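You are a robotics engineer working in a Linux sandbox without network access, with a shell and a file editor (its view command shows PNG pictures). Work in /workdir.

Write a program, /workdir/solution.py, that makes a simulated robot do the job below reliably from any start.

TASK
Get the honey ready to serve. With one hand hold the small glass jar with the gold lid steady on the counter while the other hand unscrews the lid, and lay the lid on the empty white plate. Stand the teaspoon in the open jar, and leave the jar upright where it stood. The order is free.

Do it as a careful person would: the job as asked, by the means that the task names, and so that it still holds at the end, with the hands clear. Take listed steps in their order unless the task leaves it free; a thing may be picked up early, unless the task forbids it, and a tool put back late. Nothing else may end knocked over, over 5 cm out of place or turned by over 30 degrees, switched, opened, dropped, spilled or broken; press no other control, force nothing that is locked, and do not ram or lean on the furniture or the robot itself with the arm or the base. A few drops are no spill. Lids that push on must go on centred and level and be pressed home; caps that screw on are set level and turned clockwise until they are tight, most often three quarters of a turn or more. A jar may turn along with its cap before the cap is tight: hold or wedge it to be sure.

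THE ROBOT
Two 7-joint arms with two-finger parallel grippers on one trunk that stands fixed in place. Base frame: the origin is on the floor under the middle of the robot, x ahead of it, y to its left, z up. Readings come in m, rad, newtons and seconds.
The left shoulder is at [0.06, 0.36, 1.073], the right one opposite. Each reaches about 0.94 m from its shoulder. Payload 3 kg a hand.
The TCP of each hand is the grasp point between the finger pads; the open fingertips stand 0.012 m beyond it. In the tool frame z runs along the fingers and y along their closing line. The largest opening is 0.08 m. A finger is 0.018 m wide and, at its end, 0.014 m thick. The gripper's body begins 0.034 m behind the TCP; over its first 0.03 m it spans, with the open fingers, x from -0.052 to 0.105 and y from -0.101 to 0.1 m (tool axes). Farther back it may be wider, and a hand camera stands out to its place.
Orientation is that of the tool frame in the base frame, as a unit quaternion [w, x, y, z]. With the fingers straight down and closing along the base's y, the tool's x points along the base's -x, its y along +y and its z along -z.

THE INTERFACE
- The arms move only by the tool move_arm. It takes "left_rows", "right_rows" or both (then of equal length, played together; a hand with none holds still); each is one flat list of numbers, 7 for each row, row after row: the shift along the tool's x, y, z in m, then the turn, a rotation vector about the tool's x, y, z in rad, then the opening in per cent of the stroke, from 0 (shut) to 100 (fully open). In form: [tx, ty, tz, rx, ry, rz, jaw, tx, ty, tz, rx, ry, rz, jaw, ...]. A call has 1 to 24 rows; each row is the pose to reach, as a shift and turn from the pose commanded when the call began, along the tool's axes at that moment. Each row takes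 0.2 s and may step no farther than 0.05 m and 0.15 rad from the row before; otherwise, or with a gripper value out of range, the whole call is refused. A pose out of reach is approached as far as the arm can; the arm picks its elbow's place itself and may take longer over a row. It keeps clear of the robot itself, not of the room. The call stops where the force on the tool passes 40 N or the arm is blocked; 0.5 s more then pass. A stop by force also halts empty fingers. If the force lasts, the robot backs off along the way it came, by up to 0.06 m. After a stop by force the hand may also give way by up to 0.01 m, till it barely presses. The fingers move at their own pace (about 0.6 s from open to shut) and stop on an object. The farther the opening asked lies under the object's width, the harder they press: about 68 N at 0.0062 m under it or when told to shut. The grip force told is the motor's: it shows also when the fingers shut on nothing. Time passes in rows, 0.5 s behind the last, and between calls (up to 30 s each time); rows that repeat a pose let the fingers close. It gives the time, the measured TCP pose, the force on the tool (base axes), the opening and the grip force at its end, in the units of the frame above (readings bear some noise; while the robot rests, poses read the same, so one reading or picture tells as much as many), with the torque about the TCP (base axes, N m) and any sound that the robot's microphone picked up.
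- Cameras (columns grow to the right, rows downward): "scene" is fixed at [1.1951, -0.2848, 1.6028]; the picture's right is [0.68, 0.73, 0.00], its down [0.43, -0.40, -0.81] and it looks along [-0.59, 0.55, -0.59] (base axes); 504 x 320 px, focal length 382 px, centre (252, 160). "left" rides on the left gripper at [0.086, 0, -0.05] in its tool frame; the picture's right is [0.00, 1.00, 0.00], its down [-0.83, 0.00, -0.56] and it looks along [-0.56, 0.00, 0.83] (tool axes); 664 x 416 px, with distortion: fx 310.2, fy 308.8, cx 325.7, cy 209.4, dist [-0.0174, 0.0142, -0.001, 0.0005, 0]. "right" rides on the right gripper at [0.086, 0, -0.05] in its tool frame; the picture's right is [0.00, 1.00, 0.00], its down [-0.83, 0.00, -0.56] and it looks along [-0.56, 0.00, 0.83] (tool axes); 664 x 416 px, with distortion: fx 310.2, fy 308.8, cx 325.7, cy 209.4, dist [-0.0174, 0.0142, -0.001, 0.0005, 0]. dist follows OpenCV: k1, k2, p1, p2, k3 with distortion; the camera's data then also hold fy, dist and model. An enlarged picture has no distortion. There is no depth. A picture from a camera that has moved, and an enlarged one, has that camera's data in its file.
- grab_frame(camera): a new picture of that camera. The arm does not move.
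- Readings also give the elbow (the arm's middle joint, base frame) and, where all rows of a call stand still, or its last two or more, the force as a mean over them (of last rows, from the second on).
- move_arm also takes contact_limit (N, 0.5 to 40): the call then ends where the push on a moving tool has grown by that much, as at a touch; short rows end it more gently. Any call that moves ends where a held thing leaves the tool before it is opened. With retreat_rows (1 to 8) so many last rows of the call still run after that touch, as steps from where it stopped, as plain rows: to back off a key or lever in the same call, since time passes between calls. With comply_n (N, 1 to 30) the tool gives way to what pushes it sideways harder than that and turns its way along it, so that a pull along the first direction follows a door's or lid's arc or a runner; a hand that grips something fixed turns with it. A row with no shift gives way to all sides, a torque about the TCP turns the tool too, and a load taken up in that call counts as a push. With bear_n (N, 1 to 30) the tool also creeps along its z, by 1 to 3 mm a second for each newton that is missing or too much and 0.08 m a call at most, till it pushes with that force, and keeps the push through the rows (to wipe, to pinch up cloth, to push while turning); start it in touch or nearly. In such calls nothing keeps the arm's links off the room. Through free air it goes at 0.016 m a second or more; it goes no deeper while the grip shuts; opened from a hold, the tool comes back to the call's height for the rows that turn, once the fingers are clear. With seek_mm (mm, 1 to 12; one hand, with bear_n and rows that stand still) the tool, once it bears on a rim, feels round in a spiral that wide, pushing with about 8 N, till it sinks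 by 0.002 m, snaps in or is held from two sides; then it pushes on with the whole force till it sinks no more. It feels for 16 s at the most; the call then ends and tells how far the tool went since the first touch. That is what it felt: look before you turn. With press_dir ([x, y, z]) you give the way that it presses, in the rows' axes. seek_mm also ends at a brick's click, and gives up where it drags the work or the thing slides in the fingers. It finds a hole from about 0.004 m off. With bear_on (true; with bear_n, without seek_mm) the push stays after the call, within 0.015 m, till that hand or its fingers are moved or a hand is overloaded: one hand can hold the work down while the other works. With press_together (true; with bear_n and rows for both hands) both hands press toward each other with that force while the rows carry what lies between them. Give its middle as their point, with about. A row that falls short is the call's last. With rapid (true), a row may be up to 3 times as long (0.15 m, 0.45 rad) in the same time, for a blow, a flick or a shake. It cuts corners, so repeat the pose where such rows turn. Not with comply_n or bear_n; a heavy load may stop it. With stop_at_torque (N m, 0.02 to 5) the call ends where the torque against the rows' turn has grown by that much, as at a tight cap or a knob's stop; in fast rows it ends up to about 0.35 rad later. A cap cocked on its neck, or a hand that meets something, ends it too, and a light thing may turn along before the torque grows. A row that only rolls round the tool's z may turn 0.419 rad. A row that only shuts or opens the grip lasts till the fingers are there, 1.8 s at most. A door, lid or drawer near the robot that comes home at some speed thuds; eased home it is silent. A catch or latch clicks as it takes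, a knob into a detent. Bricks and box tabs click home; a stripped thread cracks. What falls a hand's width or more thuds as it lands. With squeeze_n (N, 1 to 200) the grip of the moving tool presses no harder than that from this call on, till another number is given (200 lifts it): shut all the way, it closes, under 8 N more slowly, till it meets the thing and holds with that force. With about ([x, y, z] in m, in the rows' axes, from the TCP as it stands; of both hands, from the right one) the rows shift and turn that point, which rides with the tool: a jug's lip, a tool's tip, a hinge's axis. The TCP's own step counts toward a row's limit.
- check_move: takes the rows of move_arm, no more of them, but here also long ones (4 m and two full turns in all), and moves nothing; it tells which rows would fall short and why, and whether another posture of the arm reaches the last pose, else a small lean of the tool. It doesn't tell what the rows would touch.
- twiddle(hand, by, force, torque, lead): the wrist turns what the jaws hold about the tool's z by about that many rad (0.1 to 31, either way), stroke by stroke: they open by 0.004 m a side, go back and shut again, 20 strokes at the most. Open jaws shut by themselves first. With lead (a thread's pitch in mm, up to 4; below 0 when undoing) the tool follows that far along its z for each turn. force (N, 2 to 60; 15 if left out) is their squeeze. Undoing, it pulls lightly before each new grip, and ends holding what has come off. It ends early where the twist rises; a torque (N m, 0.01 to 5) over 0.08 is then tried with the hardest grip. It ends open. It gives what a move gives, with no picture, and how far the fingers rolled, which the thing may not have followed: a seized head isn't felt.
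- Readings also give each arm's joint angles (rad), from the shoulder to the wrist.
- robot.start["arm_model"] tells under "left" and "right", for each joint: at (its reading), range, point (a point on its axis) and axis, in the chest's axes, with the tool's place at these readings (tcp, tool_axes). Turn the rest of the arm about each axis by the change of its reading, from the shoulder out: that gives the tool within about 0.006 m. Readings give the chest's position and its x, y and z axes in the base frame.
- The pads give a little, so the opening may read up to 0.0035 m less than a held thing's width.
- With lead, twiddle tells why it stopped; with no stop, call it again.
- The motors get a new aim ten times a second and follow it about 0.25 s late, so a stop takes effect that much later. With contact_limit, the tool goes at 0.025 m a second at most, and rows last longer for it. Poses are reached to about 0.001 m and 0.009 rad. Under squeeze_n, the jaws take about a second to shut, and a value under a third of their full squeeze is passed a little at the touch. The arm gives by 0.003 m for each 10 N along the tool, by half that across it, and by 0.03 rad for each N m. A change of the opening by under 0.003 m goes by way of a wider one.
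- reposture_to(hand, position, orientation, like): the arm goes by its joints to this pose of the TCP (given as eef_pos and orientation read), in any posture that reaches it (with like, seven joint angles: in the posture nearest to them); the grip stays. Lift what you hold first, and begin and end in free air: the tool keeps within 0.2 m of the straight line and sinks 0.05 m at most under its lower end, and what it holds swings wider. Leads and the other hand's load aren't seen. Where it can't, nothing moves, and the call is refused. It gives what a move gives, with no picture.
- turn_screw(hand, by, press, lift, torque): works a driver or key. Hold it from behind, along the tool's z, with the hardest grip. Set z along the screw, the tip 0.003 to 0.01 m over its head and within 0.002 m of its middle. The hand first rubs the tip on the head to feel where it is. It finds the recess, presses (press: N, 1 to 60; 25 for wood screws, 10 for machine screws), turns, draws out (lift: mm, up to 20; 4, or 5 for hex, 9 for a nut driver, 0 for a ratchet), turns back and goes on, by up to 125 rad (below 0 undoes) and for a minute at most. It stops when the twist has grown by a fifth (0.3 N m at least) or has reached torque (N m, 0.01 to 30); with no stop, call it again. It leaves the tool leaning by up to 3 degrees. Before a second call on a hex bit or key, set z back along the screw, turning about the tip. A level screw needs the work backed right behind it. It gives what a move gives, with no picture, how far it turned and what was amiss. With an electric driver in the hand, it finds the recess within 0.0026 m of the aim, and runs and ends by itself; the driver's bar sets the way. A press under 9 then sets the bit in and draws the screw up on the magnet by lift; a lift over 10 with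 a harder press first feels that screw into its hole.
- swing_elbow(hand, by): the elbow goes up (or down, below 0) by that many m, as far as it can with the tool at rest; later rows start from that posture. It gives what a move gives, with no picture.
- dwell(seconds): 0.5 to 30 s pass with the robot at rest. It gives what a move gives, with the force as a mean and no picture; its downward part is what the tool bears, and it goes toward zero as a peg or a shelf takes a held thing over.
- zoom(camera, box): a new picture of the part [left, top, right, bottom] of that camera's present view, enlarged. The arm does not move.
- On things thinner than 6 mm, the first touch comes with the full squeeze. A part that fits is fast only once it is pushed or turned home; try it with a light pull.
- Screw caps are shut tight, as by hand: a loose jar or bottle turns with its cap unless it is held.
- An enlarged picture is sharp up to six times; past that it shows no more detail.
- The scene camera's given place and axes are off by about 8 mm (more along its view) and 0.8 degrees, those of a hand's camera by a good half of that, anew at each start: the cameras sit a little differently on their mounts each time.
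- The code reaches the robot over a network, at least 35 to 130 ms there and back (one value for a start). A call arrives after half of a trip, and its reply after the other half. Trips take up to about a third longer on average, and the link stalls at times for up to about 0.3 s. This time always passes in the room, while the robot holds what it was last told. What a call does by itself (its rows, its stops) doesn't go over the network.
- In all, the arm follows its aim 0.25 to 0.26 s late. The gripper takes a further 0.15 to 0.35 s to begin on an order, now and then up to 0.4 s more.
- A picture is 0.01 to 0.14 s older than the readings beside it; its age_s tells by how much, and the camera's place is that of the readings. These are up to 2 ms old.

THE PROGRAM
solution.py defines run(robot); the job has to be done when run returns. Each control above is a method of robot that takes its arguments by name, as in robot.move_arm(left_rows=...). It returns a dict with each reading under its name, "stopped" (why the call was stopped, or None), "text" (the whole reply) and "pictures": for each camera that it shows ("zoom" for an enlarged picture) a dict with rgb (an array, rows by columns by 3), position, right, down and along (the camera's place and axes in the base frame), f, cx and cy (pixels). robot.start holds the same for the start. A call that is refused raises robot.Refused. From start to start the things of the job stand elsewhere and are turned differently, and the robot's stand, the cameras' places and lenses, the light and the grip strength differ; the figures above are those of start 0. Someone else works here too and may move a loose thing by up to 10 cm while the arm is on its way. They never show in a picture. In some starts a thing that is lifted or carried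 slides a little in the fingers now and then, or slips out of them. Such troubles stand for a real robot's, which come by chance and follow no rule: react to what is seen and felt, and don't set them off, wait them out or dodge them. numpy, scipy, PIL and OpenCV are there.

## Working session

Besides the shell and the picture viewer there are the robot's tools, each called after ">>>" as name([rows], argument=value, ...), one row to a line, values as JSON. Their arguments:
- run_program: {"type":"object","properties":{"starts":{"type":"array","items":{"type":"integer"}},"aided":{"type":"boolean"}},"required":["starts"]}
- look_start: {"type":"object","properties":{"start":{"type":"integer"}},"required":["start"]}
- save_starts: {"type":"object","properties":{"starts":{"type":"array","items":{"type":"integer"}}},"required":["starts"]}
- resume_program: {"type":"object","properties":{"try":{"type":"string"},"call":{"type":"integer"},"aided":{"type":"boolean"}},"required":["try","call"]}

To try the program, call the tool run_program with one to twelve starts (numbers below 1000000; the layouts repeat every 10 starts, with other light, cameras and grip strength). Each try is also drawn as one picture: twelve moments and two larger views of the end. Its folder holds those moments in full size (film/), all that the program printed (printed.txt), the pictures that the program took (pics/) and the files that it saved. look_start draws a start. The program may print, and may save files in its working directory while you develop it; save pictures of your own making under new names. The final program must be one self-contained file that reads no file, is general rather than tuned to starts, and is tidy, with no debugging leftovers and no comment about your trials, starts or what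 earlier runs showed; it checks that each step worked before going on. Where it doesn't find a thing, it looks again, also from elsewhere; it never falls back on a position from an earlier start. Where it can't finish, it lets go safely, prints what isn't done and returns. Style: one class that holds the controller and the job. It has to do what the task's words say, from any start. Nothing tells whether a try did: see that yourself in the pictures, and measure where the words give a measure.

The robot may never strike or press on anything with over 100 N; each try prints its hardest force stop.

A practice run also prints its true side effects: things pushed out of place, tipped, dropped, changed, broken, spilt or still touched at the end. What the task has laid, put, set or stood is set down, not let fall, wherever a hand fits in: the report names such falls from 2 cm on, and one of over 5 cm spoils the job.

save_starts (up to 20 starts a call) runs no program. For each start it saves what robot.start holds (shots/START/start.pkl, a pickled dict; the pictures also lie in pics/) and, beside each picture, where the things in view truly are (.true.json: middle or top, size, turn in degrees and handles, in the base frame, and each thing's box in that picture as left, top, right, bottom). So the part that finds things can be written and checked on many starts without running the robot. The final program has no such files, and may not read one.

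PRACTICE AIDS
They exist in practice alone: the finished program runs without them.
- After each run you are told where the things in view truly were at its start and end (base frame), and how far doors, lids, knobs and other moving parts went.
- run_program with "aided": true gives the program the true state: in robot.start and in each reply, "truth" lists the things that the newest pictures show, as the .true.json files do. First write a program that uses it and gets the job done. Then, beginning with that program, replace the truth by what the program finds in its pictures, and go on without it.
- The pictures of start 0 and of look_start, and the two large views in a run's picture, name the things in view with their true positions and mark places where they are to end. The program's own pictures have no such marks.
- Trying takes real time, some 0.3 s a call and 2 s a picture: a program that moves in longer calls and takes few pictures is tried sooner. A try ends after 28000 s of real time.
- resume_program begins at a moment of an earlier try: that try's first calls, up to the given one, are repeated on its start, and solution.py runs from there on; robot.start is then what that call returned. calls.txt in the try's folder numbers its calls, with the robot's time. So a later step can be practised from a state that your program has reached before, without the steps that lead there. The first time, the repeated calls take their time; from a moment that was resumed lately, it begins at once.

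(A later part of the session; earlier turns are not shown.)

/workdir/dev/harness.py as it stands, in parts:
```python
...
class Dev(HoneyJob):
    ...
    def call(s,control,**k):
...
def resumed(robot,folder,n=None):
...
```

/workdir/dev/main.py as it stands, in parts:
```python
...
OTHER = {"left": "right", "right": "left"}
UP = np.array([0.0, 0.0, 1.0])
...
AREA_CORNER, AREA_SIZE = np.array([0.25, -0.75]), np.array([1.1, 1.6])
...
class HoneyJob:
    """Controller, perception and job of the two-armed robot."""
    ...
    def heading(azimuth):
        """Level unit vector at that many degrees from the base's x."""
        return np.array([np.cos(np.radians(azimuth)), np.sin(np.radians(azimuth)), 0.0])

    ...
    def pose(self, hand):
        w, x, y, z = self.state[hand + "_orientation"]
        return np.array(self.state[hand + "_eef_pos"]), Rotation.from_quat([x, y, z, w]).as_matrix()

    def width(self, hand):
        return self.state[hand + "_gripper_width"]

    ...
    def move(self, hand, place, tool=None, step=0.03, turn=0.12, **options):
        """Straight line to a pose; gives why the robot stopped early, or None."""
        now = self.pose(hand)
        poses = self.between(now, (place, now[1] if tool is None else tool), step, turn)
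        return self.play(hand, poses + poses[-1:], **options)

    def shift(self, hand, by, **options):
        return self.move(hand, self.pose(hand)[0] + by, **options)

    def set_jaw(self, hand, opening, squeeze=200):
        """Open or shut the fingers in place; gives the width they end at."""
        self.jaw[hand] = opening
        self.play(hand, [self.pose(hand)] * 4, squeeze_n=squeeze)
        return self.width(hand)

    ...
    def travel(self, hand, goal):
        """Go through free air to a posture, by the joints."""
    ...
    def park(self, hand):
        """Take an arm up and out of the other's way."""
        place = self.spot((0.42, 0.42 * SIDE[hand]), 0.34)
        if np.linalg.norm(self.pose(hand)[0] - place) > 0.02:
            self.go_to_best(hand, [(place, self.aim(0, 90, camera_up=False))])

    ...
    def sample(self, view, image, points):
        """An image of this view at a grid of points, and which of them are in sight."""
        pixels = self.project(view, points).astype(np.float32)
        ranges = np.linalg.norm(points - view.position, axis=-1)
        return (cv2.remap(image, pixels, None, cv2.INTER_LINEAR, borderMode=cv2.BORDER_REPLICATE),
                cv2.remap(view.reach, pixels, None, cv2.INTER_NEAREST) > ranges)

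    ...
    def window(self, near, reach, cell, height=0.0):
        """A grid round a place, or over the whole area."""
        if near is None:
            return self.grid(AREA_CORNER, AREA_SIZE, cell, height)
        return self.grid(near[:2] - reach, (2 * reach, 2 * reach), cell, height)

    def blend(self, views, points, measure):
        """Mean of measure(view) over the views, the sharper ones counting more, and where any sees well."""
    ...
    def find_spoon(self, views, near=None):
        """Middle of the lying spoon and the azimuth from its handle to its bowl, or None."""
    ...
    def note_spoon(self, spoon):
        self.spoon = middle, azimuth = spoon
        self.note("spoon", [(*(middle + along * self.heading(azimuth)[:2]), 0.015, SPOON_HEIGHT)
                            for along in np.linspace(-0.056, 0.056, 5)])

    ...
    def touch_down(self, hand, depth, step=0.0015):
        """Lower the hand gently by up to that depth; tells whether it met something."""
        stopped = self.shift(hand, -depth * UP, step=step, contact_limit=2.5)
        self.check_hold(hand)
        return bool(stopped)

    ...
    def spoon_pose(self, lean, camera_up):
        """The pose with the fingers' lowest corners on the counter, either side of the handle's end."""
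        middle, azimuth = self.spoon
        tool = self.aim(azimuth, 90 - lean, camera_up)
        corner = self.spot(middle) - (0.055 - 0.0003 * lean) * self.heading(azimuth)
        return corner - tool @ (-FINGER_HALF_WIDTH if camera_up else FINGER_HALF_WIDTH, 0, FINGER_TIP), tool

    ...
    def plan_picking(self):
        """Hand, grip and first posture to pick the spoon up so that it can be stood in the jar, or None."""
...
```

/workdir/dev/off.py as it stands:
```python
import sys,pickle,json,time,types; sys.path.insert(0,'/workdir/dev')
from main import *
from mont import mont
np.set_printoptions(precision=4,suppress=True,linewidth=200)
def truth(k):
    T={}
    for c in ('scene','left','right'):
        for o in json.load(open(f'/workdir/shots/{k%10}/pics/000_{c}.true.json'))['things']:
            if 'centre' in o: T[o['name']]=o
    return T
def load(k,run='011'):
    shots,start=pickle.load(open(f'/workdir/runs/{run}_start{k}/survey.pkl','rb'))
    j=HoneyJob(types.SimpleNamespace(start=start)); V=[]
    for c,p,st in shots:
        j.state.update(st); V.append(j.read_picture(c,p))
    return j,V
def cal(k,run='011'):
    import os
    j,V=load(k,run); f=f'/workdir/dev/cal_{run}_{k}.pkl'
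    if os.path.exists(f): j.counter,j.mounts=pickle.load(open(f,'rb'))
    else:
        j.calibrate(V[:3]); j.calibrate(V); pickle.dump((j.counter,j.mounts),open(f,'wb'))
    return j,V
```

```bash
cd /workdir && sed -n '/== open_jar/,/== unscrew/p' runs/016_start19/log.txt | cut -c1-250; grep -h "find_spoon" runs/016_start*/log.txt
```

```text
[35 40s] == open_jar []
[35 40s] == carry_jar []
[36 73s] reposture_to right {} p [ 0.5124 -0.2843  1.2504] F [-0.1, -1.0, 0.4] T [-0.02, 0.0, -0.02] w 0.0799 clr [0.239 0.302] 
[37 75s] reposture_to right {} p [ 0.4196 -0.4197  1.2644] F [0.5, 0.0, -0.2] T [0.04, -0.03, 0.01] w 0.0799 clr [0.233 0.284] 
[37 75s] == take_jar ['left', np.int64(-60)]
[38 77s] reposture_to left {} p [0.6867 0.2325 1.2366] F [-0.6, -0.7, 0.4] T [0.02, -0.01, 0.03] w 0.0803 clr [0.232 0.271] 
[39 79s] reposture_to left {} p [0.8857 0.1484 1.0841] F [1.0, -1.4, 0.3] T [-0.03, -0.02, -0.01] w 0.0803 clr [0.127 0.072] 
[41 80s]     find_lid 1 -> [0.9248 0.08  ] score [0.94 0.69] err mm [-0.2  0. ]
[42 82s] move_arm left {} p [0.8854 0.1479 0.9954] F [-0.6, 0.2, -0.2] T [0.04, 0.03, -0.03] w 0.0803 clr [0.047 0.027] 
[44 83s]     find_lid 1 -> [0.9252 0.0788] score [0.94 0.64] err mm [ 0.2 -1.2]
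[45 87s] move_arm left {'contact_limit': 3} p [0.9227 0.0821 0.9839] F [-0.1, 0.5, 0.0] T [-0.01, 0.03, -0.02] w 0.0803 clr [ 0.033 -0.   ] 
[46 89s] move_arm left {'squeeze_n': 60} p [0.9227 0.0822 0.984 ] F [-0.1, 0.1, 0.6] T [0.01, 0.03, 0.0] w 0.0691 clr [ 0.034 -0.012] 
[46 89s]    TRUTH lid [0.924 0.079 1.018] 115.0 0
[47 91s] move_arm left {} p [0.924  0.0817 1.004 ] F [-0.6, -0.2, -0.9] T [0.02, 0.01, -0.02] w 0.069 clr [ 0.053 -0.012] 
[47 91s]    TRUTH honey jar [0.926 0.078 0.989] 114.0 4
[47 91s]    TRUTH lid [0.924 0.081 1.033] 114.0 4
[48 96s] move_arm left {} p [0.6082 0.0017 1.0063] F [2.7, 1.0, 10.6] T [-0.07, -0.09, 0.04] w 0.0615 clr [0.054 0.035] 
[48 96s]    TRUTH honey jar [ 0.615 -0.008  0.974] 114.0 3
[48 96s]    TRUTH teaspoon [0.68  0.099 0.932] -119.0 18
[48 96s]    TRUTH lid [ 0.613 -0.009  1.019] 114.0 3
[49 97s] move_arm left {'contact_limit': 2.5} p [0.6076 0.0017 1.0063] F [0.7, -0.1, 1.8] T [0.01, 0.01, 0.01] w 0.0612 clr [ 0.055 -0.012] ["stopped in row 2 (left hand): the force on the tool changed by as much as was asked; the commanded pose now 
[50 99s] move_arm left {'squeeze_n': 200} p [0.6078 0.0017 1.0064] F [0.0, 0.5, -0.1] T [0.01, 0.01, 0.01] w 0.0799 clr [0.055 0.001] 
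[50 99s]    TRUTH honey jar [ 0.616 -0.008  0.973] 113.0 0
[50 99s]    TRUTH lid [ 0.616 -0.008  1.017] 113.0 0
[51 101s] move_arm left {} p [0.5697 0.0671 1.0179] F [0.2, 0.7, 0.4] T [-0.03, 0.0, 0.0] w 0.0799 clr [0.068 0.047] 
[52 103s] move_arm left {} p [0.5704 0.0647 1.0837] F [0.5, -0.9, 0.2] T [0.01, 0.0, -0.02] w 0.0799 clr [0.133 0.071] 
[53 107s] reposture_to left {} p [0.5486 0.1098 1.1776] F [0.7, 0.1, 0.3] T [0.0, -0.01, -0.01] w 0.0799 clr [0.241 0.158] 
[54 109s] reposture_to left {} p [0.4985 0.2274 1.2122] F [0.6, -0.3, -0.2] T [0.01, -0.01, 0.02] w 0.0799 clr [0.24  0.248] 
[55 111s] reposture_to left {} p [0.4195 0.4205 1.2643] F [-1.0, -0.7, 0.7] T [0.01, -0.01, -0.01] w 0.0799 clr [0.233 0.329] 
[55 111s] == take_jar ['right', np.int64(80)]
[56 113s] reposture_to right {} p [ 0.5193 -0.2002  1.1773] F [0.0, -0.6, 0.6] T [-0.01, 0.02, -0.03] w 0.0799 clr [0.242 0.215] 
[57 115s] reposture_to right {} p [ 0.5971 -0.0787  1.0845] F [-0.2, -0.4, -0.2] T [-0.05, 0.0, -0.02] w 0.0799 clr [0.133 0.072] 
[59 116s]     find_lid 1 -> [ 0.6162 -0.0094] score [0.95 0.67] err mm [ 0.2 -1.4]
[60 118s] move_arm right {} p [ 0.6019 -0.0876  0.993 ] F [0.2, 0.5, -0.3] T [0.02, 0.0, -0.02] w 0.0799 clr [0.043 0.024] 
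[62 119s]     find_lid 1 -> [ 0.6166 -0.0078] score [0.87 0.52] err mm [0.6 0.2]
[63 123s] move_arm right {'contact_limit': 3} p [ 0.6168 -0.0114  0.9856] F [-0.3, 0.3, -0.4] T [-0.02, -0.01, 0.01] w 0.0799 clr [0.035 0.001] 
[64 125s] move_arm right {'squeeze_n': 60} p [ 0.6169 -0.0114  0.9858] F [0.3, 0.4, 0.4] T [-0.04, 0.0, -0.01] w 0.0693 clr [ 0.035 -0.012] 
[64 125s]    TRUTH lid [ 0.617 -0.009  1.018] 113.0 0
[65 126s] move_arm right {'bear_n': 10, 'press_dir': [-0.990030084831822, -0.005244585580691297, 0.14075839388818695], 'bear_on': True} p [ 0.6169 -0.0114  0.9857] F [-2.5, -1.3, 9.6] T [-0.09, 0.03, 0.0] w 0.0693 clr [ 0.036 -0.012] 
[66 129s] reposture_to left {} p [0.5626 0.2504 1.2044] F [-0.5, -0.3, 0.0] T [0.0, -0.03, 0.01] w 0.0799 clr [0.241 0.254] 
[67 131s] reposture_to left {} p [0.624  0.0346 1.1053] F [-0.2, -0.1, 0.4] T [0.01, -0.01, 0.01] w 0.0799 clr [0.161 0.075] 
[69 132s]     find_lid 1 -> [ 0.617  -0.0082] score [0.92 0.78] err mm [-1.  -0.2]
[70 134s] move_arm left {} p [ 0.6182 -0.0084  1.0423] F [-0.7, 0.1, 0.8] T [-0.01, 0.03, -0.02] w 0.0799 clr [0.091 0.01 ] 
[71 136s] move_arm left {'contact_limit': 4} p [ 0.6158 -0.0078  1.0238] F [-0.2, -0.7, -0.2] T [-0.02, 0.02, -0.01] w 0.0799 clr [0.083 0.   ] 
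[71 136s] == unscrew ['left', np.float64(225.0), np.float64(295.0)]
[35 41s]     find_spoon 11 -> (array([0.65 , 0.026]), np.int64(31)) score 2.44 err mm [-1.  0.]
[90 185s]     find_spoon 1 -> (array([0.654, 0.028]), np.int64(31)) score 2.81 err mm [3. 2.]
[36 42s]     find_spoon 11 -> (array([ 0.566, -0.114]), np.int64(230)) score 2.88 err mm [-2.  0.]
[111 225s]     find_spoon 1 -> (array([ 0.568, -0.114]), np.int64(231)) score 3.38 err mm [0. 0.]
[35 42s]     find_spoon 11 -> (array([ 0.672, -0.31 ]), np.int64(264)) score 2.72 err mm [1. 4.]
[89 184s]     find_spoon 1 -> (array([ 0.672, -0.314]), np.int64(264)) score 3.52 err mm [1. 0.]
[35 43s]     find_spoon 11 -> (array([ 0.87 , -0.034]), np.int64(18)) score 2.51 err mm [ 1. -0.]
[91 186s]     find_spoon 1 -> (array([ 0.868, -0.036]), np.int64(18)) score 3.42 err mm [-1. -2.]
[36 46s]     find_spoon 11 -> (array([ 0.594, -0.056]), np.int64(203)) score 2.35 err mm [5. 2.]
[91 189s]     find_spoon 1 -> (array([ 0.59 , -0.056]), np.int64(204)) score 3.32 err mm [1. 2.]
[35 41s]     find_spoon 11 -> (array([ 0.76 , -0.078]), np.int64(126)) score 2.88 err mm [ 0. -1.]
[91 181s]     find_spoon 1 -> (array([ 0.762, -0.08 ]), np.int64(126)) score 3.39 err mm [ 2. -3.]
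[35 44s]     find_spoon 11 -> (array([ 0.8  , -0.024]), np.int64(341)) score 2.19 err mm [-1. -0.]
[89 187s]     find_spoon 1 -> (array([ 0.8  , -0.024]), np.int64(341)) score 2.32 err mm [-1. -0.]
[35 40s]     find_spoon 11 -> (array([ 0.474, -0.276]), np.int64(117)) score 3.22 err mm [ 2. -1.]
[88 179s]     find_spoon 1 -> (array([ 0.474, -0.276]), np.int64(116)) score 3.42 err mm [ 2. -1.]
[35 40s]     find_spoon 11 -> (array([0.722, 0.098]), np.int64(289)) score 2.6 err mm [-1.  4.]
[106 214s]     find_spoon 1 -> (array([ 0.592, -0.05 ]), np.int64(134)) score 3.65 err mm [ -88. -149.]
[35 43s]     find_spoon 11 -> (array([0.516, 0.72 ]), np.int64(96)) score 2.17 err mm [-135.  694.]
[90 190s]     find_spoon 1 -> None score 1.38 err mm None
[35 40s]     find_spoon 11 -> (array([ 0.672, -0.312]), np.int64(264)) score 2.85 err mm [1. 2.]
[89 180s]     find_spoon 1 -> (array([ 0.672, -0.314]), np.int64(264)) score 3.48 err mm [1. 0.]
[35 44s]     find_spoon 11 -> (array([ 0.868, -0.034]), np.int64(18)) score 2.52 err mm [-1. -0.]
[91 191s]     find_spoon 1 -> (array([ 0.868, -0.034]), np.int64(20)) score 3.22 err mm [-1. -0.]
```

View /workdir/runs/016_start19/film.png

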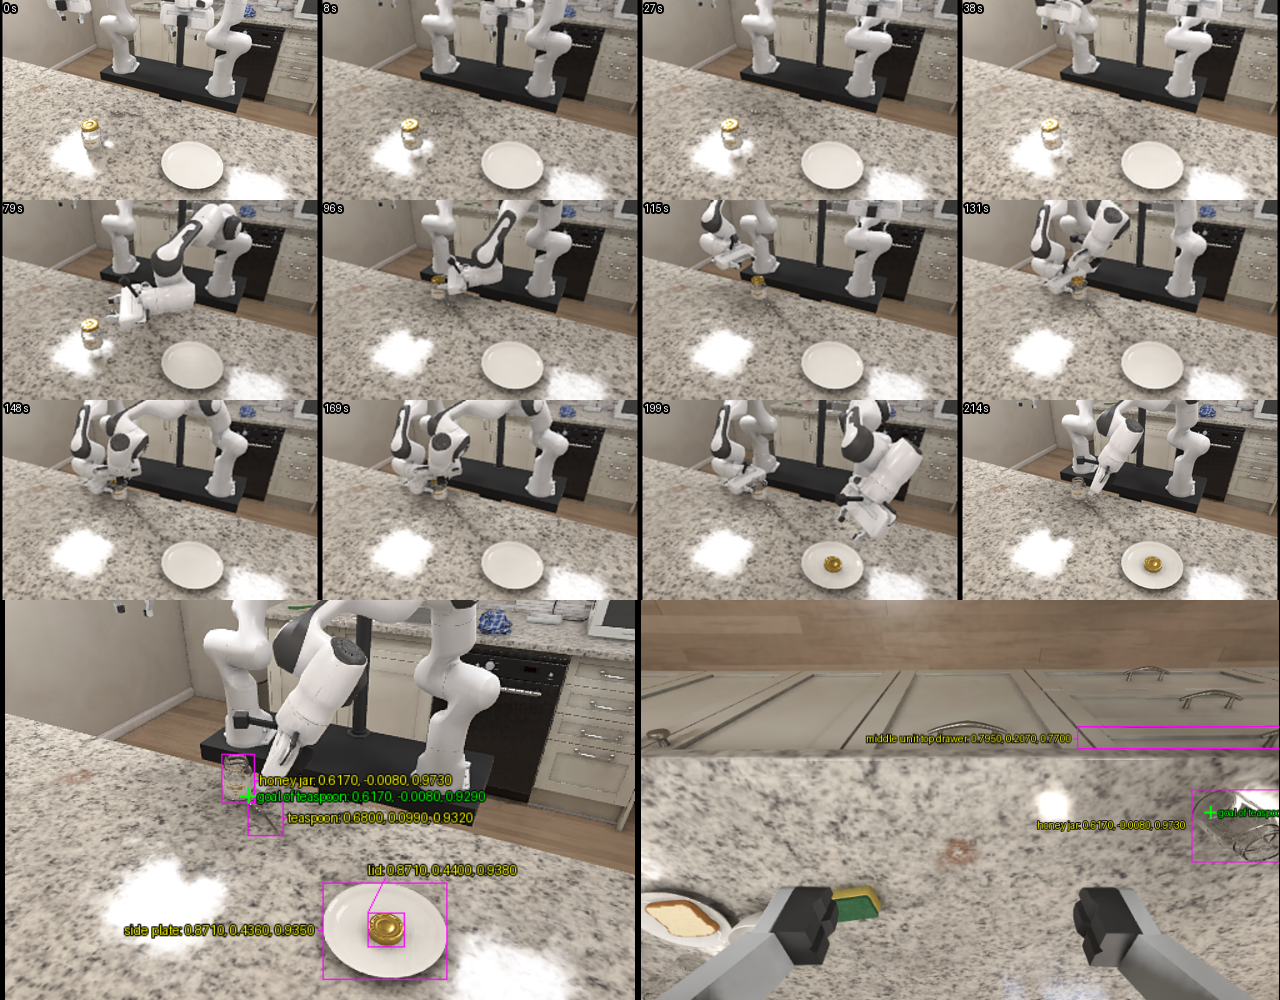

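```bash
cd /workdir && cat > solution.py <<'E'
import sys; sys.path.insert(0,'/workdir/dev')
from harness import *
def run(robot):
    j=resumed(robot,'016_start10',84); h='left'
    def rel():
        c,yaw,tilt=j.T['teaspoon']; p,t=j.pose(h); return (t.T@(c-p)*1000).round().astype(int).tolist(),yaw,tilt,j.width(h)
    for lean,back,sq in ((25,0,30),(25,0,30),(25,0,60),(10,0,30),(10,0.012,30),(25,0.012,30),(25,0,30),(25,0,15)):
        j.call('grab_frame',camera=h)
        c,yaw,tilt=j.T['teaspoon']
        j.note_spoon((c[:2]+back*j.heading(yaw)[:2],yaw))
        place,tool=j.spoon_pose(lean,True); j.jaw[h]=0.03
        j.move(h,place+0.03*UP,tool); j.move(h,place+0.01*UP,tool); j.touch_down(h,0.018)
        j.set_jaw(h,0,6); j.set_jaw(h,0,sq); print('--',lean,back,sq,'tilt0',tilt,rel())
        for k in range(5):
            r=j.shift(h,0.02*UP,step=0.01); print('   ',j.state['t'],rel(),r)
            if j.width(h)<0.001: break
        j.move(h,place+0.002*UP); j.set_jaw(h,0.03); j.move(h,place+0.1*UP)
E
grep -n "" runs/016_start10/calls.txt | sed -n '88,97p' | cut -c1-150
```

```text
88:88 184.0 s reposture_to
89:89 185.1 s dwell
90:90 185.2 s grab_frame
91:91 189.4 s move_arm
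92:92 190.9 s move_arm
93:93 193.5 s move_arm
94:94 196.7 s move_arm
95:95 198.1 s move_arm
96:96 200.7 s move_arm
```

>>> resume_program(try="016_start10", call=90, aided=true)

```text
start 10: the program ran to its end; ended at 346 s after 103 calls; force stops 1, the hardest at 40 N; side effects: none; picture: runs/017_start10/film.png
truly, at the start (base frame, m): honey jar middle [0.588, 0.189, 0.973], turned 48.0 degrees; side plate middle [0.951, 0.407, 0.935], turned -26.0 degrees; teaspoon middle [0.651, 0.026, 0.932], turned 31.0 degrees; honey jar top [0.588, 0.189, 0.929], turned 48.0 degrees; lid middle [0.588, 0.189, 1.017], turned 48.0 degrees
truly, at the end (base frame, m): honey jar middle [0.588, 0.19, 0.973], turned 48.0 degrees; side plate middle [0.951, 0.407, 0.935], turned -27.0 degrees; teaspoon middle [0.617, 0.027, 0.933], turned 46.0 degrees; honey jar top [0.588, 0.19, 0.929], turned 48.0 degrees; middle unit top drawer middle [0.795, 0.207, 0.77], slid to 0.0 (shut 0.0, open 0.48)
truly, parts that move: middle unit top drawer slides from 0 (shut) to 480 (open) mm: 0 at the start, 0 to 0 on the way, 0 at the end
-- 25 0 30 tilt0 0 ([37, 1, 26], 30.0, 6, 0.0073)
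    194.9 ([35, 0, 28], 31.0, 7, 0.0072) None
    196.3 ([34, 0, 27], 31.0, 6, 0.0072) None
    198.3 ([-2, -2, 73], 31.0, 13, 0.0002) stopped in row 4 (left hand): the held thing left the tool; the commanded pose is now the measured one
-- 25 0 30 tilt0 13 ([37, -1, 26], 31.0, 11, 0.0066)
    213.8 ([37, -1, 26], 31.0, 11, 0.0066) None
    215.2 ([37, -1, 26], 31.0, 11, 0.0066) None
    216.6 ([37, -1, 27], 31.0, 11, 0.0066) None
    217.9 ([38, -1, 25], 31.0, 11, 0.0066) None
    219.3 ([37, 0, 26], 31.0, 11, 0.0066) None
-- 25 0 60 tilt0 13 ([37, 0, 26], 30.0, 11, 0.0066)
    235.4 ([37, -1, 26], 30.0, 11, 0.0066) None
    236.8 ([37, -1, 26], 30.0, 11, 0.0066) None
    238.2 ([37, 0, 26], 30.0, 11, 0.0066) None
    239.4 ([37, 0, 26], 30.0, 11, 0.0066) None
    240.8 ([38, -1, 26], 30.0, 11, 0.0066) None
-- 10 0 30 tilt0 13 ([43, 0, 14], 28.0, 12, 0.0077)
    258.8 ([40, -17, 34], 48.0, 176, 0.0) stopped in row 4 (left hand): the held thing left the tool; the commanded pose is now the measured one
-- 10 0.012 30 tilt0 176 ([32, -1, 11], 49.0, 176, 0.007)
    276.0 ([32, -1, 12], 48.0, 176, 0.007) None
    277.4 ([31, 0, 11], 48.0, 176, 0.007) None
    278.8 ([32, 0, 12], 48.0, 176, 0.007) None
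    280.1 ([32, 0, 11], 48.0, 176, 0.007) None
    281.5 ([32, 0, 12], 48.0, 176, 0.007) None
-- 25 0.012 30 tilt0 176 ([26, 1, 20], 48.0, 176, 0.0072)
    297.2 ([26, 1, 20], 48.0, 176, 0.0072) None
    298.6 ([26, 0, 20], 48.0, 176, 0.0072) None
    300.0 ([27, 0, 20], 48.0, 176, 0.0072) None
    301.1 ([26, 0, 20], 48.0, 176, 0.0072) None
    302.5 ([26, 0, 20], 48.0, 176, 0.0072) None
-- 25 0 30 tilt0 176 ([38, 0, 25], 48.0, 176, 0.0078)
    318.1 ([38, 0, 25], 48.0, 176, 0.0078) None
    320.1 ([13, 1, 57], 47.0, 176, 0.0) stopped in row 4 (left hand): the held thing left the tool; the commanded pose is now the measured one
-- 25 0 15 tilt0 176 ([36, 1, 25], 46.0, 176, 0.0085)
    335.8 ([37, 0, 25], 46.0, 176, 0.0085) None
    337.1 ([36, 1, 25], 46.0, 176, 0.0085) None
    338.5 ([37, 0, 24], 46.0, 176, 0.0085) None
    339.7 ([37, 0, 25], 46.0, 176, 0.0085) None
    341.1 ([37, 0, 25], 46.0, 176, 0.0085) None
```

```bash
cd /workdir && cat > solution.py <<'E'
import sys; sys.path.insert(0,'/workdir/dev')
from harness import *
def run(robot):
    j=resumed(robot,'016_start20',84)
    j.note_spoon((np.array([0.651,0.026]),31)); h,grip,q=j.plan_picking(); j.park(OTHER[h]); j.travel(h,q)
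    def rel():
        c,yaw,tilt=j.T['teaspoon']; p,t=j.pose(h); return (t.T@(c-p)*1000).round().astype(int).tolist(),yaw,tilt,j.width(h)
    for lean,back,sq in ((25,0,30),(25,0,30),(25,0,60),(10,0,30),(10,0,30),(25,0,30),(25,0,30),(25,0,15),(10,0,60),(25,0,60)):
        j.call('grab_frame',camera=h)
        c,yaw,tilt=j.T['teaspoon']
        j.note_spoon((c[:2]+back*j.heading(yaw)[:2],yaw))
        place,tool=j.spoon_pose(lean,True); j.jaw[h]=0.03
        j.move(h,place+0.03*UP,tool); j.move(h,place+0.01*UP,tool); j.touch_down(h,0.018)
        j.set_jaw(h,0,6); j.set_jaw(h,0,sq); print('--',lean,back,sq,'tilt0',tilt,rel())
        for k in range(3):
            r=j.shift(h,0.04*UP,step=0.01)
            if j.width(h)<0.001: break
        print('   ',k,j.state['t'],rel(),r)
        j.move(h,place+0.012*UP); j.set_jaw(h,0.03); j.move(h,place+0.1*UP)
E
```

```text
(no output)
```

>>> resume_program(try="016_start20", call=84, aided=true)

```text
start 20: the program ran to its end; ended at 386 s after 123 calls; force stops 0; side effects: none; picture: runs/018_start20/film.png
truly, at the start (base frame, m): honey jar middle [0.588, 0.189, 0.973], turned 48.0 degrees; side plate middle [0.951, 0.407, 0.935], turned -26.0 degrees; teaspoon middle [0.651, 0.026, 0.932], turned 31.0 degrees; honey jar top [0.588, 0.189, 0.929], turned 48.0 degrees; lid middle [0.588, 0.189, 1.017], turned 48.0 degrees
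truly, at the end (base frame, m): honey jar middle [0.588, 0.19, 0.973], turned 48.0 degrees; side plate middle [0.951, 0.407, 0.935], turned -26.0 degrees; teaspoon middle [0.651, 0.033, 0.932], turned 31.0 degrees; middle unit top drawer middle [0.795, 0.207, 0.77], slid to 0.0 (shut 0.0, open 0.48)
truly, parts that move: middle unit top drawer slides from 0 (shut) to 480 (open) mm: 0 at the start, 0 to 0 on the way, 0 at the end
-- 25 0 30 tilt0 0 ([37, -1, 26], 31.0, 1, 0.0074)
    2 201.9 ([37, -1, 27], 31.0, 1, 0.0074) None
-- 25 0 30 tilt0 0 ([37, 0, 26], 31.0, 0, 0.0076)
    2 221.6 ([37, 0, 26], 31.0, 0, 0.0076) None
-- 25 0 60 tilt0 0 ([36, 0, 26], 31.0, 2, 0.0073)
    2 241.7 ([37, 0, 26], 31.0, 2, 0.0073) None
-- 10 0 30 tilt0 0 ([43, 0, 14], 31.0, 1, 0.0078)
    2 261.0 ([43, 0, 14], 31.0, 1, 0.0078) None
-- 10 0 30 tilt0 0 ([44, 0, 14], 30.0, 2, 0.0079)
    2 280.2 ([44, 0, 14], 30.0, 2, 0.0079) None
-- 25 0 30 tilt0 0 ([36, -1, 26], 31.0, 1, 0.0076)
    2 300.3 ([36, 0, 26], 31.0, 1, 0.0076) None
-- 25 0 30 tilt0 0 ([37, 0, 27], 31.0, 0, 0.0074)
    2 320.1 ([37, -1, 26], 31.0, 0, 0.0074) None
-- 25 0 15 tilt0 0 ([38, 0, 26], 31.0, 1, 0.0077)
    2 340.1 ([37, -1, 27], 31.0, 1, 0.0077) None
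-- 10 0 60 tilt0 0 ([44, 0, 15], 31.0, 0, 0.0076)
    2 360.4 ([44, 0, 15], 31.0, 0, 0.0076) None
-- 25 0 60 tilt0 0 ([35, -1, 26], 32.0, 0, 0.0071)
    2 380.7 ([36, -1, 26], 31.0, 0, 0.0071) None
```

```bash
cd /workdir && for d in runs/016_start1[345678] runs/016_start11 runs/014_start1; do echo "## $d"; sed -n '/== lay_lid/,/find_plate/p;/== stand_spoon/,/find_mouth/p' $d/log.txt | grep -E "reposture|==" | sed -E 's/ F .*//; s/reposture_to//; s/\{\} p//' | tr '\n' ' '; echo; done; grep -h "== pick_spoon" -A12 runs/016_start13/log.txt | cut -c1-120; python - <<'E'
import pickle,glob,sys
sys.path.insert(0,'/workdir/dev')
for d in sorted(glob.glob('/workdir/runs/016_*')):
    v=pickle.load(open(d+'/views.pkl','rb')); print(d[-7:],'front',round(v[5],2),'counter',round(v[1],4))
E
```

```text
## runs/016_start13
[70 150s] == lay_lid [] [71 152s]  left  [0.8001 0.3381 1.0844] [95 201s] == stand_spoon [] [96 203s]  right  [ 0.6429 -0.1013  1.1686] [97 204s]  right  [ 0.6227 -0.053   1.1989] [98 206s]  right  [0.6017 0.003  1.1675] [99 208s]  left  [0.5331 0.2644 1.1915] [100 210s]  left  [0.6392 0.141  1.1208] 
## runs/016_start14
[70 146s] == lay_lid [] [71 149s]  left  [0.7644 0.1489 1.0932] [72 150s]  left  [0.8696 0.3377 1.084 ] [97 201s] == stand_spoon [] [98 203s]  right  [ 0.7439 -0.0605  1.0739] [99 205s]  right  [ 0.5887 -0.0374  1.1709] [100 206s]  right  [ 0.5742 -0.0257  1.1675] [101 208s]  left  [0.5209 0.2493 1.1878] [102 209s]  left  [0.6131 0.1138 1.1196] 
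## runs/016_start15
[71 151s] == lay_lid [] [72 154s]  left  [0.754  0.489  1.0835] [97 206s] == stand_spoon [] [98 209s]  left  [0.6574 0.015  1.2084] [99 211s]  left  [0.6459 0.0914 1.2438] [100 213s]  left  [0.6112 0.1823 1.1666] [101 215s]  right  [ 0.5747 -0.1922  1.2127] [102 216s]  right  [0.6491 0.0444 1.1197] 
## runs/016_start16
[72 148s] == lay_lid [] [73 150s]  left  [0.6341 0.2124 1.0843] [97 197s] == stand_spoon [] [98 201s]  right  [ 0.6689 -0.1382  1.1546] [99 203s]  right  [ 0.6036 -0.1512  1.1885] [100 205s]  right  [ 0.5683 -0.1634  1.1671] [101 206s]  left  [0.5339 0.1776 1.2011] [102 208s]  left  [ 0.6086 -0.0262  1.1205] 
## runs/016_start17
[70 148s] == lay_lid [] [71 150s]  left  [0.7858 0.3844 1.0843] [95 204s] == stand_spoon [] [96 206s]  left  [ 0.6748 -0.0256  1.1368] [97 207s]  left  [ 0.6277 -0.0268  1.2003] [98 208s]  left  [ 0.6137 -0.0036  1.1685] [99 210s]  right  [ 0.5435 -0.265   1.1934] [100 212s]  right  [ 0.6549 -0.1401  1.1202] 
## runs/016_start18
[70 145s] == lay_lid [] [71 147s]  left  [0.6245 0.3808 1.1008] [72 150s]  left  [0.4802 0.4398 1.084 ] [94 195s] == stand_spoon [] [95 198s]  right  [ 0.6365 -0.1987  1.0906] [96 199s]  right  [ 0.7093 -0.0161  1.1776] [97 200s]  right  [0.7238 0.0675 1.2017] [98 202s]  right  [0.7336 0.2458 1.1679] [99 203s]  left  [0.4879 0.3966 1.285 ] [100 204s]  left  [0.5332 0.3829 1.2668] [101 206s]  left  [0.6952 0.384  1.1199] 
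## runs/016_start11
[91 187s] == lay_lid [] [92 189s]  left  [0.623  0.6074 1.0845] [117 242s] == stand_spoon [] [118 245s]  left  [ 0.5955 -0.052   1.1407]     self.reposture(hand, joints)   File "/workdir/dev/main.py", line 340, in reposture 
## runs/014_start1
[89 193s] == lay_lid [] [90 196s]  left  [0.6814 0.206  1.1208] [91 199s]  left  [0.6775 0.4752 1.1147] [92 200s]  left  [0.6235 0.6084 1.0843] [114 246s] == stand_spoon [] [115 248s]  right  [ 0.6077 -0.0024  1.1429] [116 250s]  right  [0.6271 0.0653 1.2318] [117 251s]  right  [0.646  0.0835 1.1667] [118 253s]  left  [0.5077 0.2689 1.1875] [119 255s]  left  [0.6112 0.2224 1.1199] 
[82 172s] == pick_spoon []
[83 176s] reposture_to left {} p [0.6167 0.3907 1.2174] F [0.4, 0.1, -0.2] T [-0.01, 0.03, -0.02] w 0.0799 clr [0.238 0.
[84 178s] reposture_to left {} p [0.4201 0.42   1.2639] F [-0.3, -0.8, 0.1] T [0.02, -0.04, 0.02] w 0.0799 clr [0.233 0.
[85 179s] reposture_to right {} p [ 0.5762 -0.0905  1.0684] F [-0.3, 0.0, 0.6] T [-0.04, -0.01, -0.03] w 0.0804 clr [0.1
[86 181s] reposture_to right {} p [ 0.6066 -0.1806  1.0484] F [0.5, -0.1, -0.2] T [-0.01, 0.03, 0.0] w 0.0804 clr [0.198
[87 183s] reposture_to right {} p [ 0.6715 -0.3184  1.0799] F [0.6, 0.4, 1.6] T [0.02, 0.01, 0.01] w 0.0804 clr [0.224 0
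[89 184s]     find_spoon 1 -> (array([ 0.672, -0.314]), np.int64(264)) score 3.52 err mm [1. 0.]
[90 188s] move_arm right {} p [ 0.6769 -0.2695  0.999 ] F [-0.9, -0.1, 0.1] T [-0.01, -0.02, -0.03] w 0.0303 clr [0.141 
[91 190s] move_arm right {} p [ 0.6763 -0.2706  0.9504] F [0.4, -0.2, 0.7] T [-0.02, 0.01, -0.01] w 0.0303 clr [0.102 0.
[92 192s] move_arm right {'contact_limit': 2.5} p [ 0.6763 -0.2704  0.94  ] F [-0.4, 0.1, 0.4] T [0.03, 0.02, 0.03] w 0.
[93 198s] move_arm right {'squeeze_n': 6} p [ 0.6761 -0.2703  0.94  ] F [-0.2, -0.2, 0.8] T [0.01, -0.01, -0.01] w 0.008
[94 199s] move_arm right {'squeeze_n': 30} p [ 0.6762 -0.2703  0.94  ] F [1.0, 0.4, 0.5] T [-0.03, 0.02, -0.01] w 0.0078
[95 201s] move_arm right {} p [ 0.6757 -0.2708  1.0199] F [-0.7, -0.6, -0.8] T [0.02, -0.02, -0.02] w 0.0078 clr [0.158 
start10 front 0.53 counter 0.9242
start11 front 0.43 counter 0.924
start13 front 0.48 counter 0.9242
start14 front 0.47 counter 0.9237
start15 front 0.52 counter 0.9236
start16 front 0.47 counter 0.9246
start17 front 0.48 counter 0.9245
start18 front 0.33 counter 0.9239
start19 front 0.52 counter 0.9243
start20 front 0.52 counter 0.9243
start23 front 0.47 counter 0.924
start24 front 0.48 counter 0.9245
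```

```bash
cd /workdir/dev && cat mont.py; cat >> off.py <<'E'

def runviews(folder):
    views,counter,mounts,start,bare,front=pickle.load(open(f'/workdir/runs/{folder}/views.pkl','rb'))
    j=HoneyJob(types.SimpleNamespace(start=start)); j.counter,j.mounts,j.bare,j.front=counter,mounts,bare,front
    return j,views
E
cat > t13.py <<'E'
from off import *
j,vs=runviews('016_start20'); V=[v[2] for v in vs[:11]]
P=j.window(None,0,0.0012,0.007)
img,seen=j.blend(V,P,lambda v:(lambda a:(np.moveaxis(a[0],2,0).astype(np.float32),a[1]))(j.sample(v,v.rgb,P)))
im=np.moveaxis(img,0,2).astype(np.uint8).copy()
b=cv2.resize(j.bare.astype(np.uint8),im.shape[1::-1],interpolation=cv2.INTER_NEAREST)
cs,_=cv2.findContours(b,cv2.RETR_LIST,cv2.CHAIN_APPROX_NONE); cv2.drawContours(im,cs,-1,(0,255,0),1)
for p in ((0.516,0.72),(0.651,0.026)): cv2.circle(im,tuple(((np.array(p)-AREA_CORNER)/0.0012).astype(int).tolist()),70,(255,0,0),1)
cv2.imwrite('m.png',np.rot90(im[::-1],1)[...,::-1])
print(j.find_spoon(V,np.array([0.65,0.03])),j.debug)
E
python t13.py
```

```text
import sys,cv2,numpy as np
def mont(files,out,cols,scale=1.0):
    ims=[cv2.imread(f) if isinstance(f,str) else f for f in files]
    h=max(i.shape[0] for i in ims); w=max(i.shape[1] for i in ims)
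    rows=(len(ims)+cols-1)//cols
    M=np.zeros((rows*h,cols*w,3),np.uint8)
    for k,i in enumerate(ims):
        M[k//cols*h:k//cols*h+i.shape[0],k%cols*w:k%cols*w+i.shape[1]]=i
    if scale!=1: M=cv2.resize(M,None,fx=scale,fy=scale,interpolation=cv2.INTER_AREA)
    cv2.imwrite(out,M)
if __name__=='__main__':
    mont(sys.argv[4:],sys.argv[1],int(sys.argv[2]),float(sys.argv[3]))
(array([0.648, 0.024]), np.int64(31)) 2.1426100730895996
```

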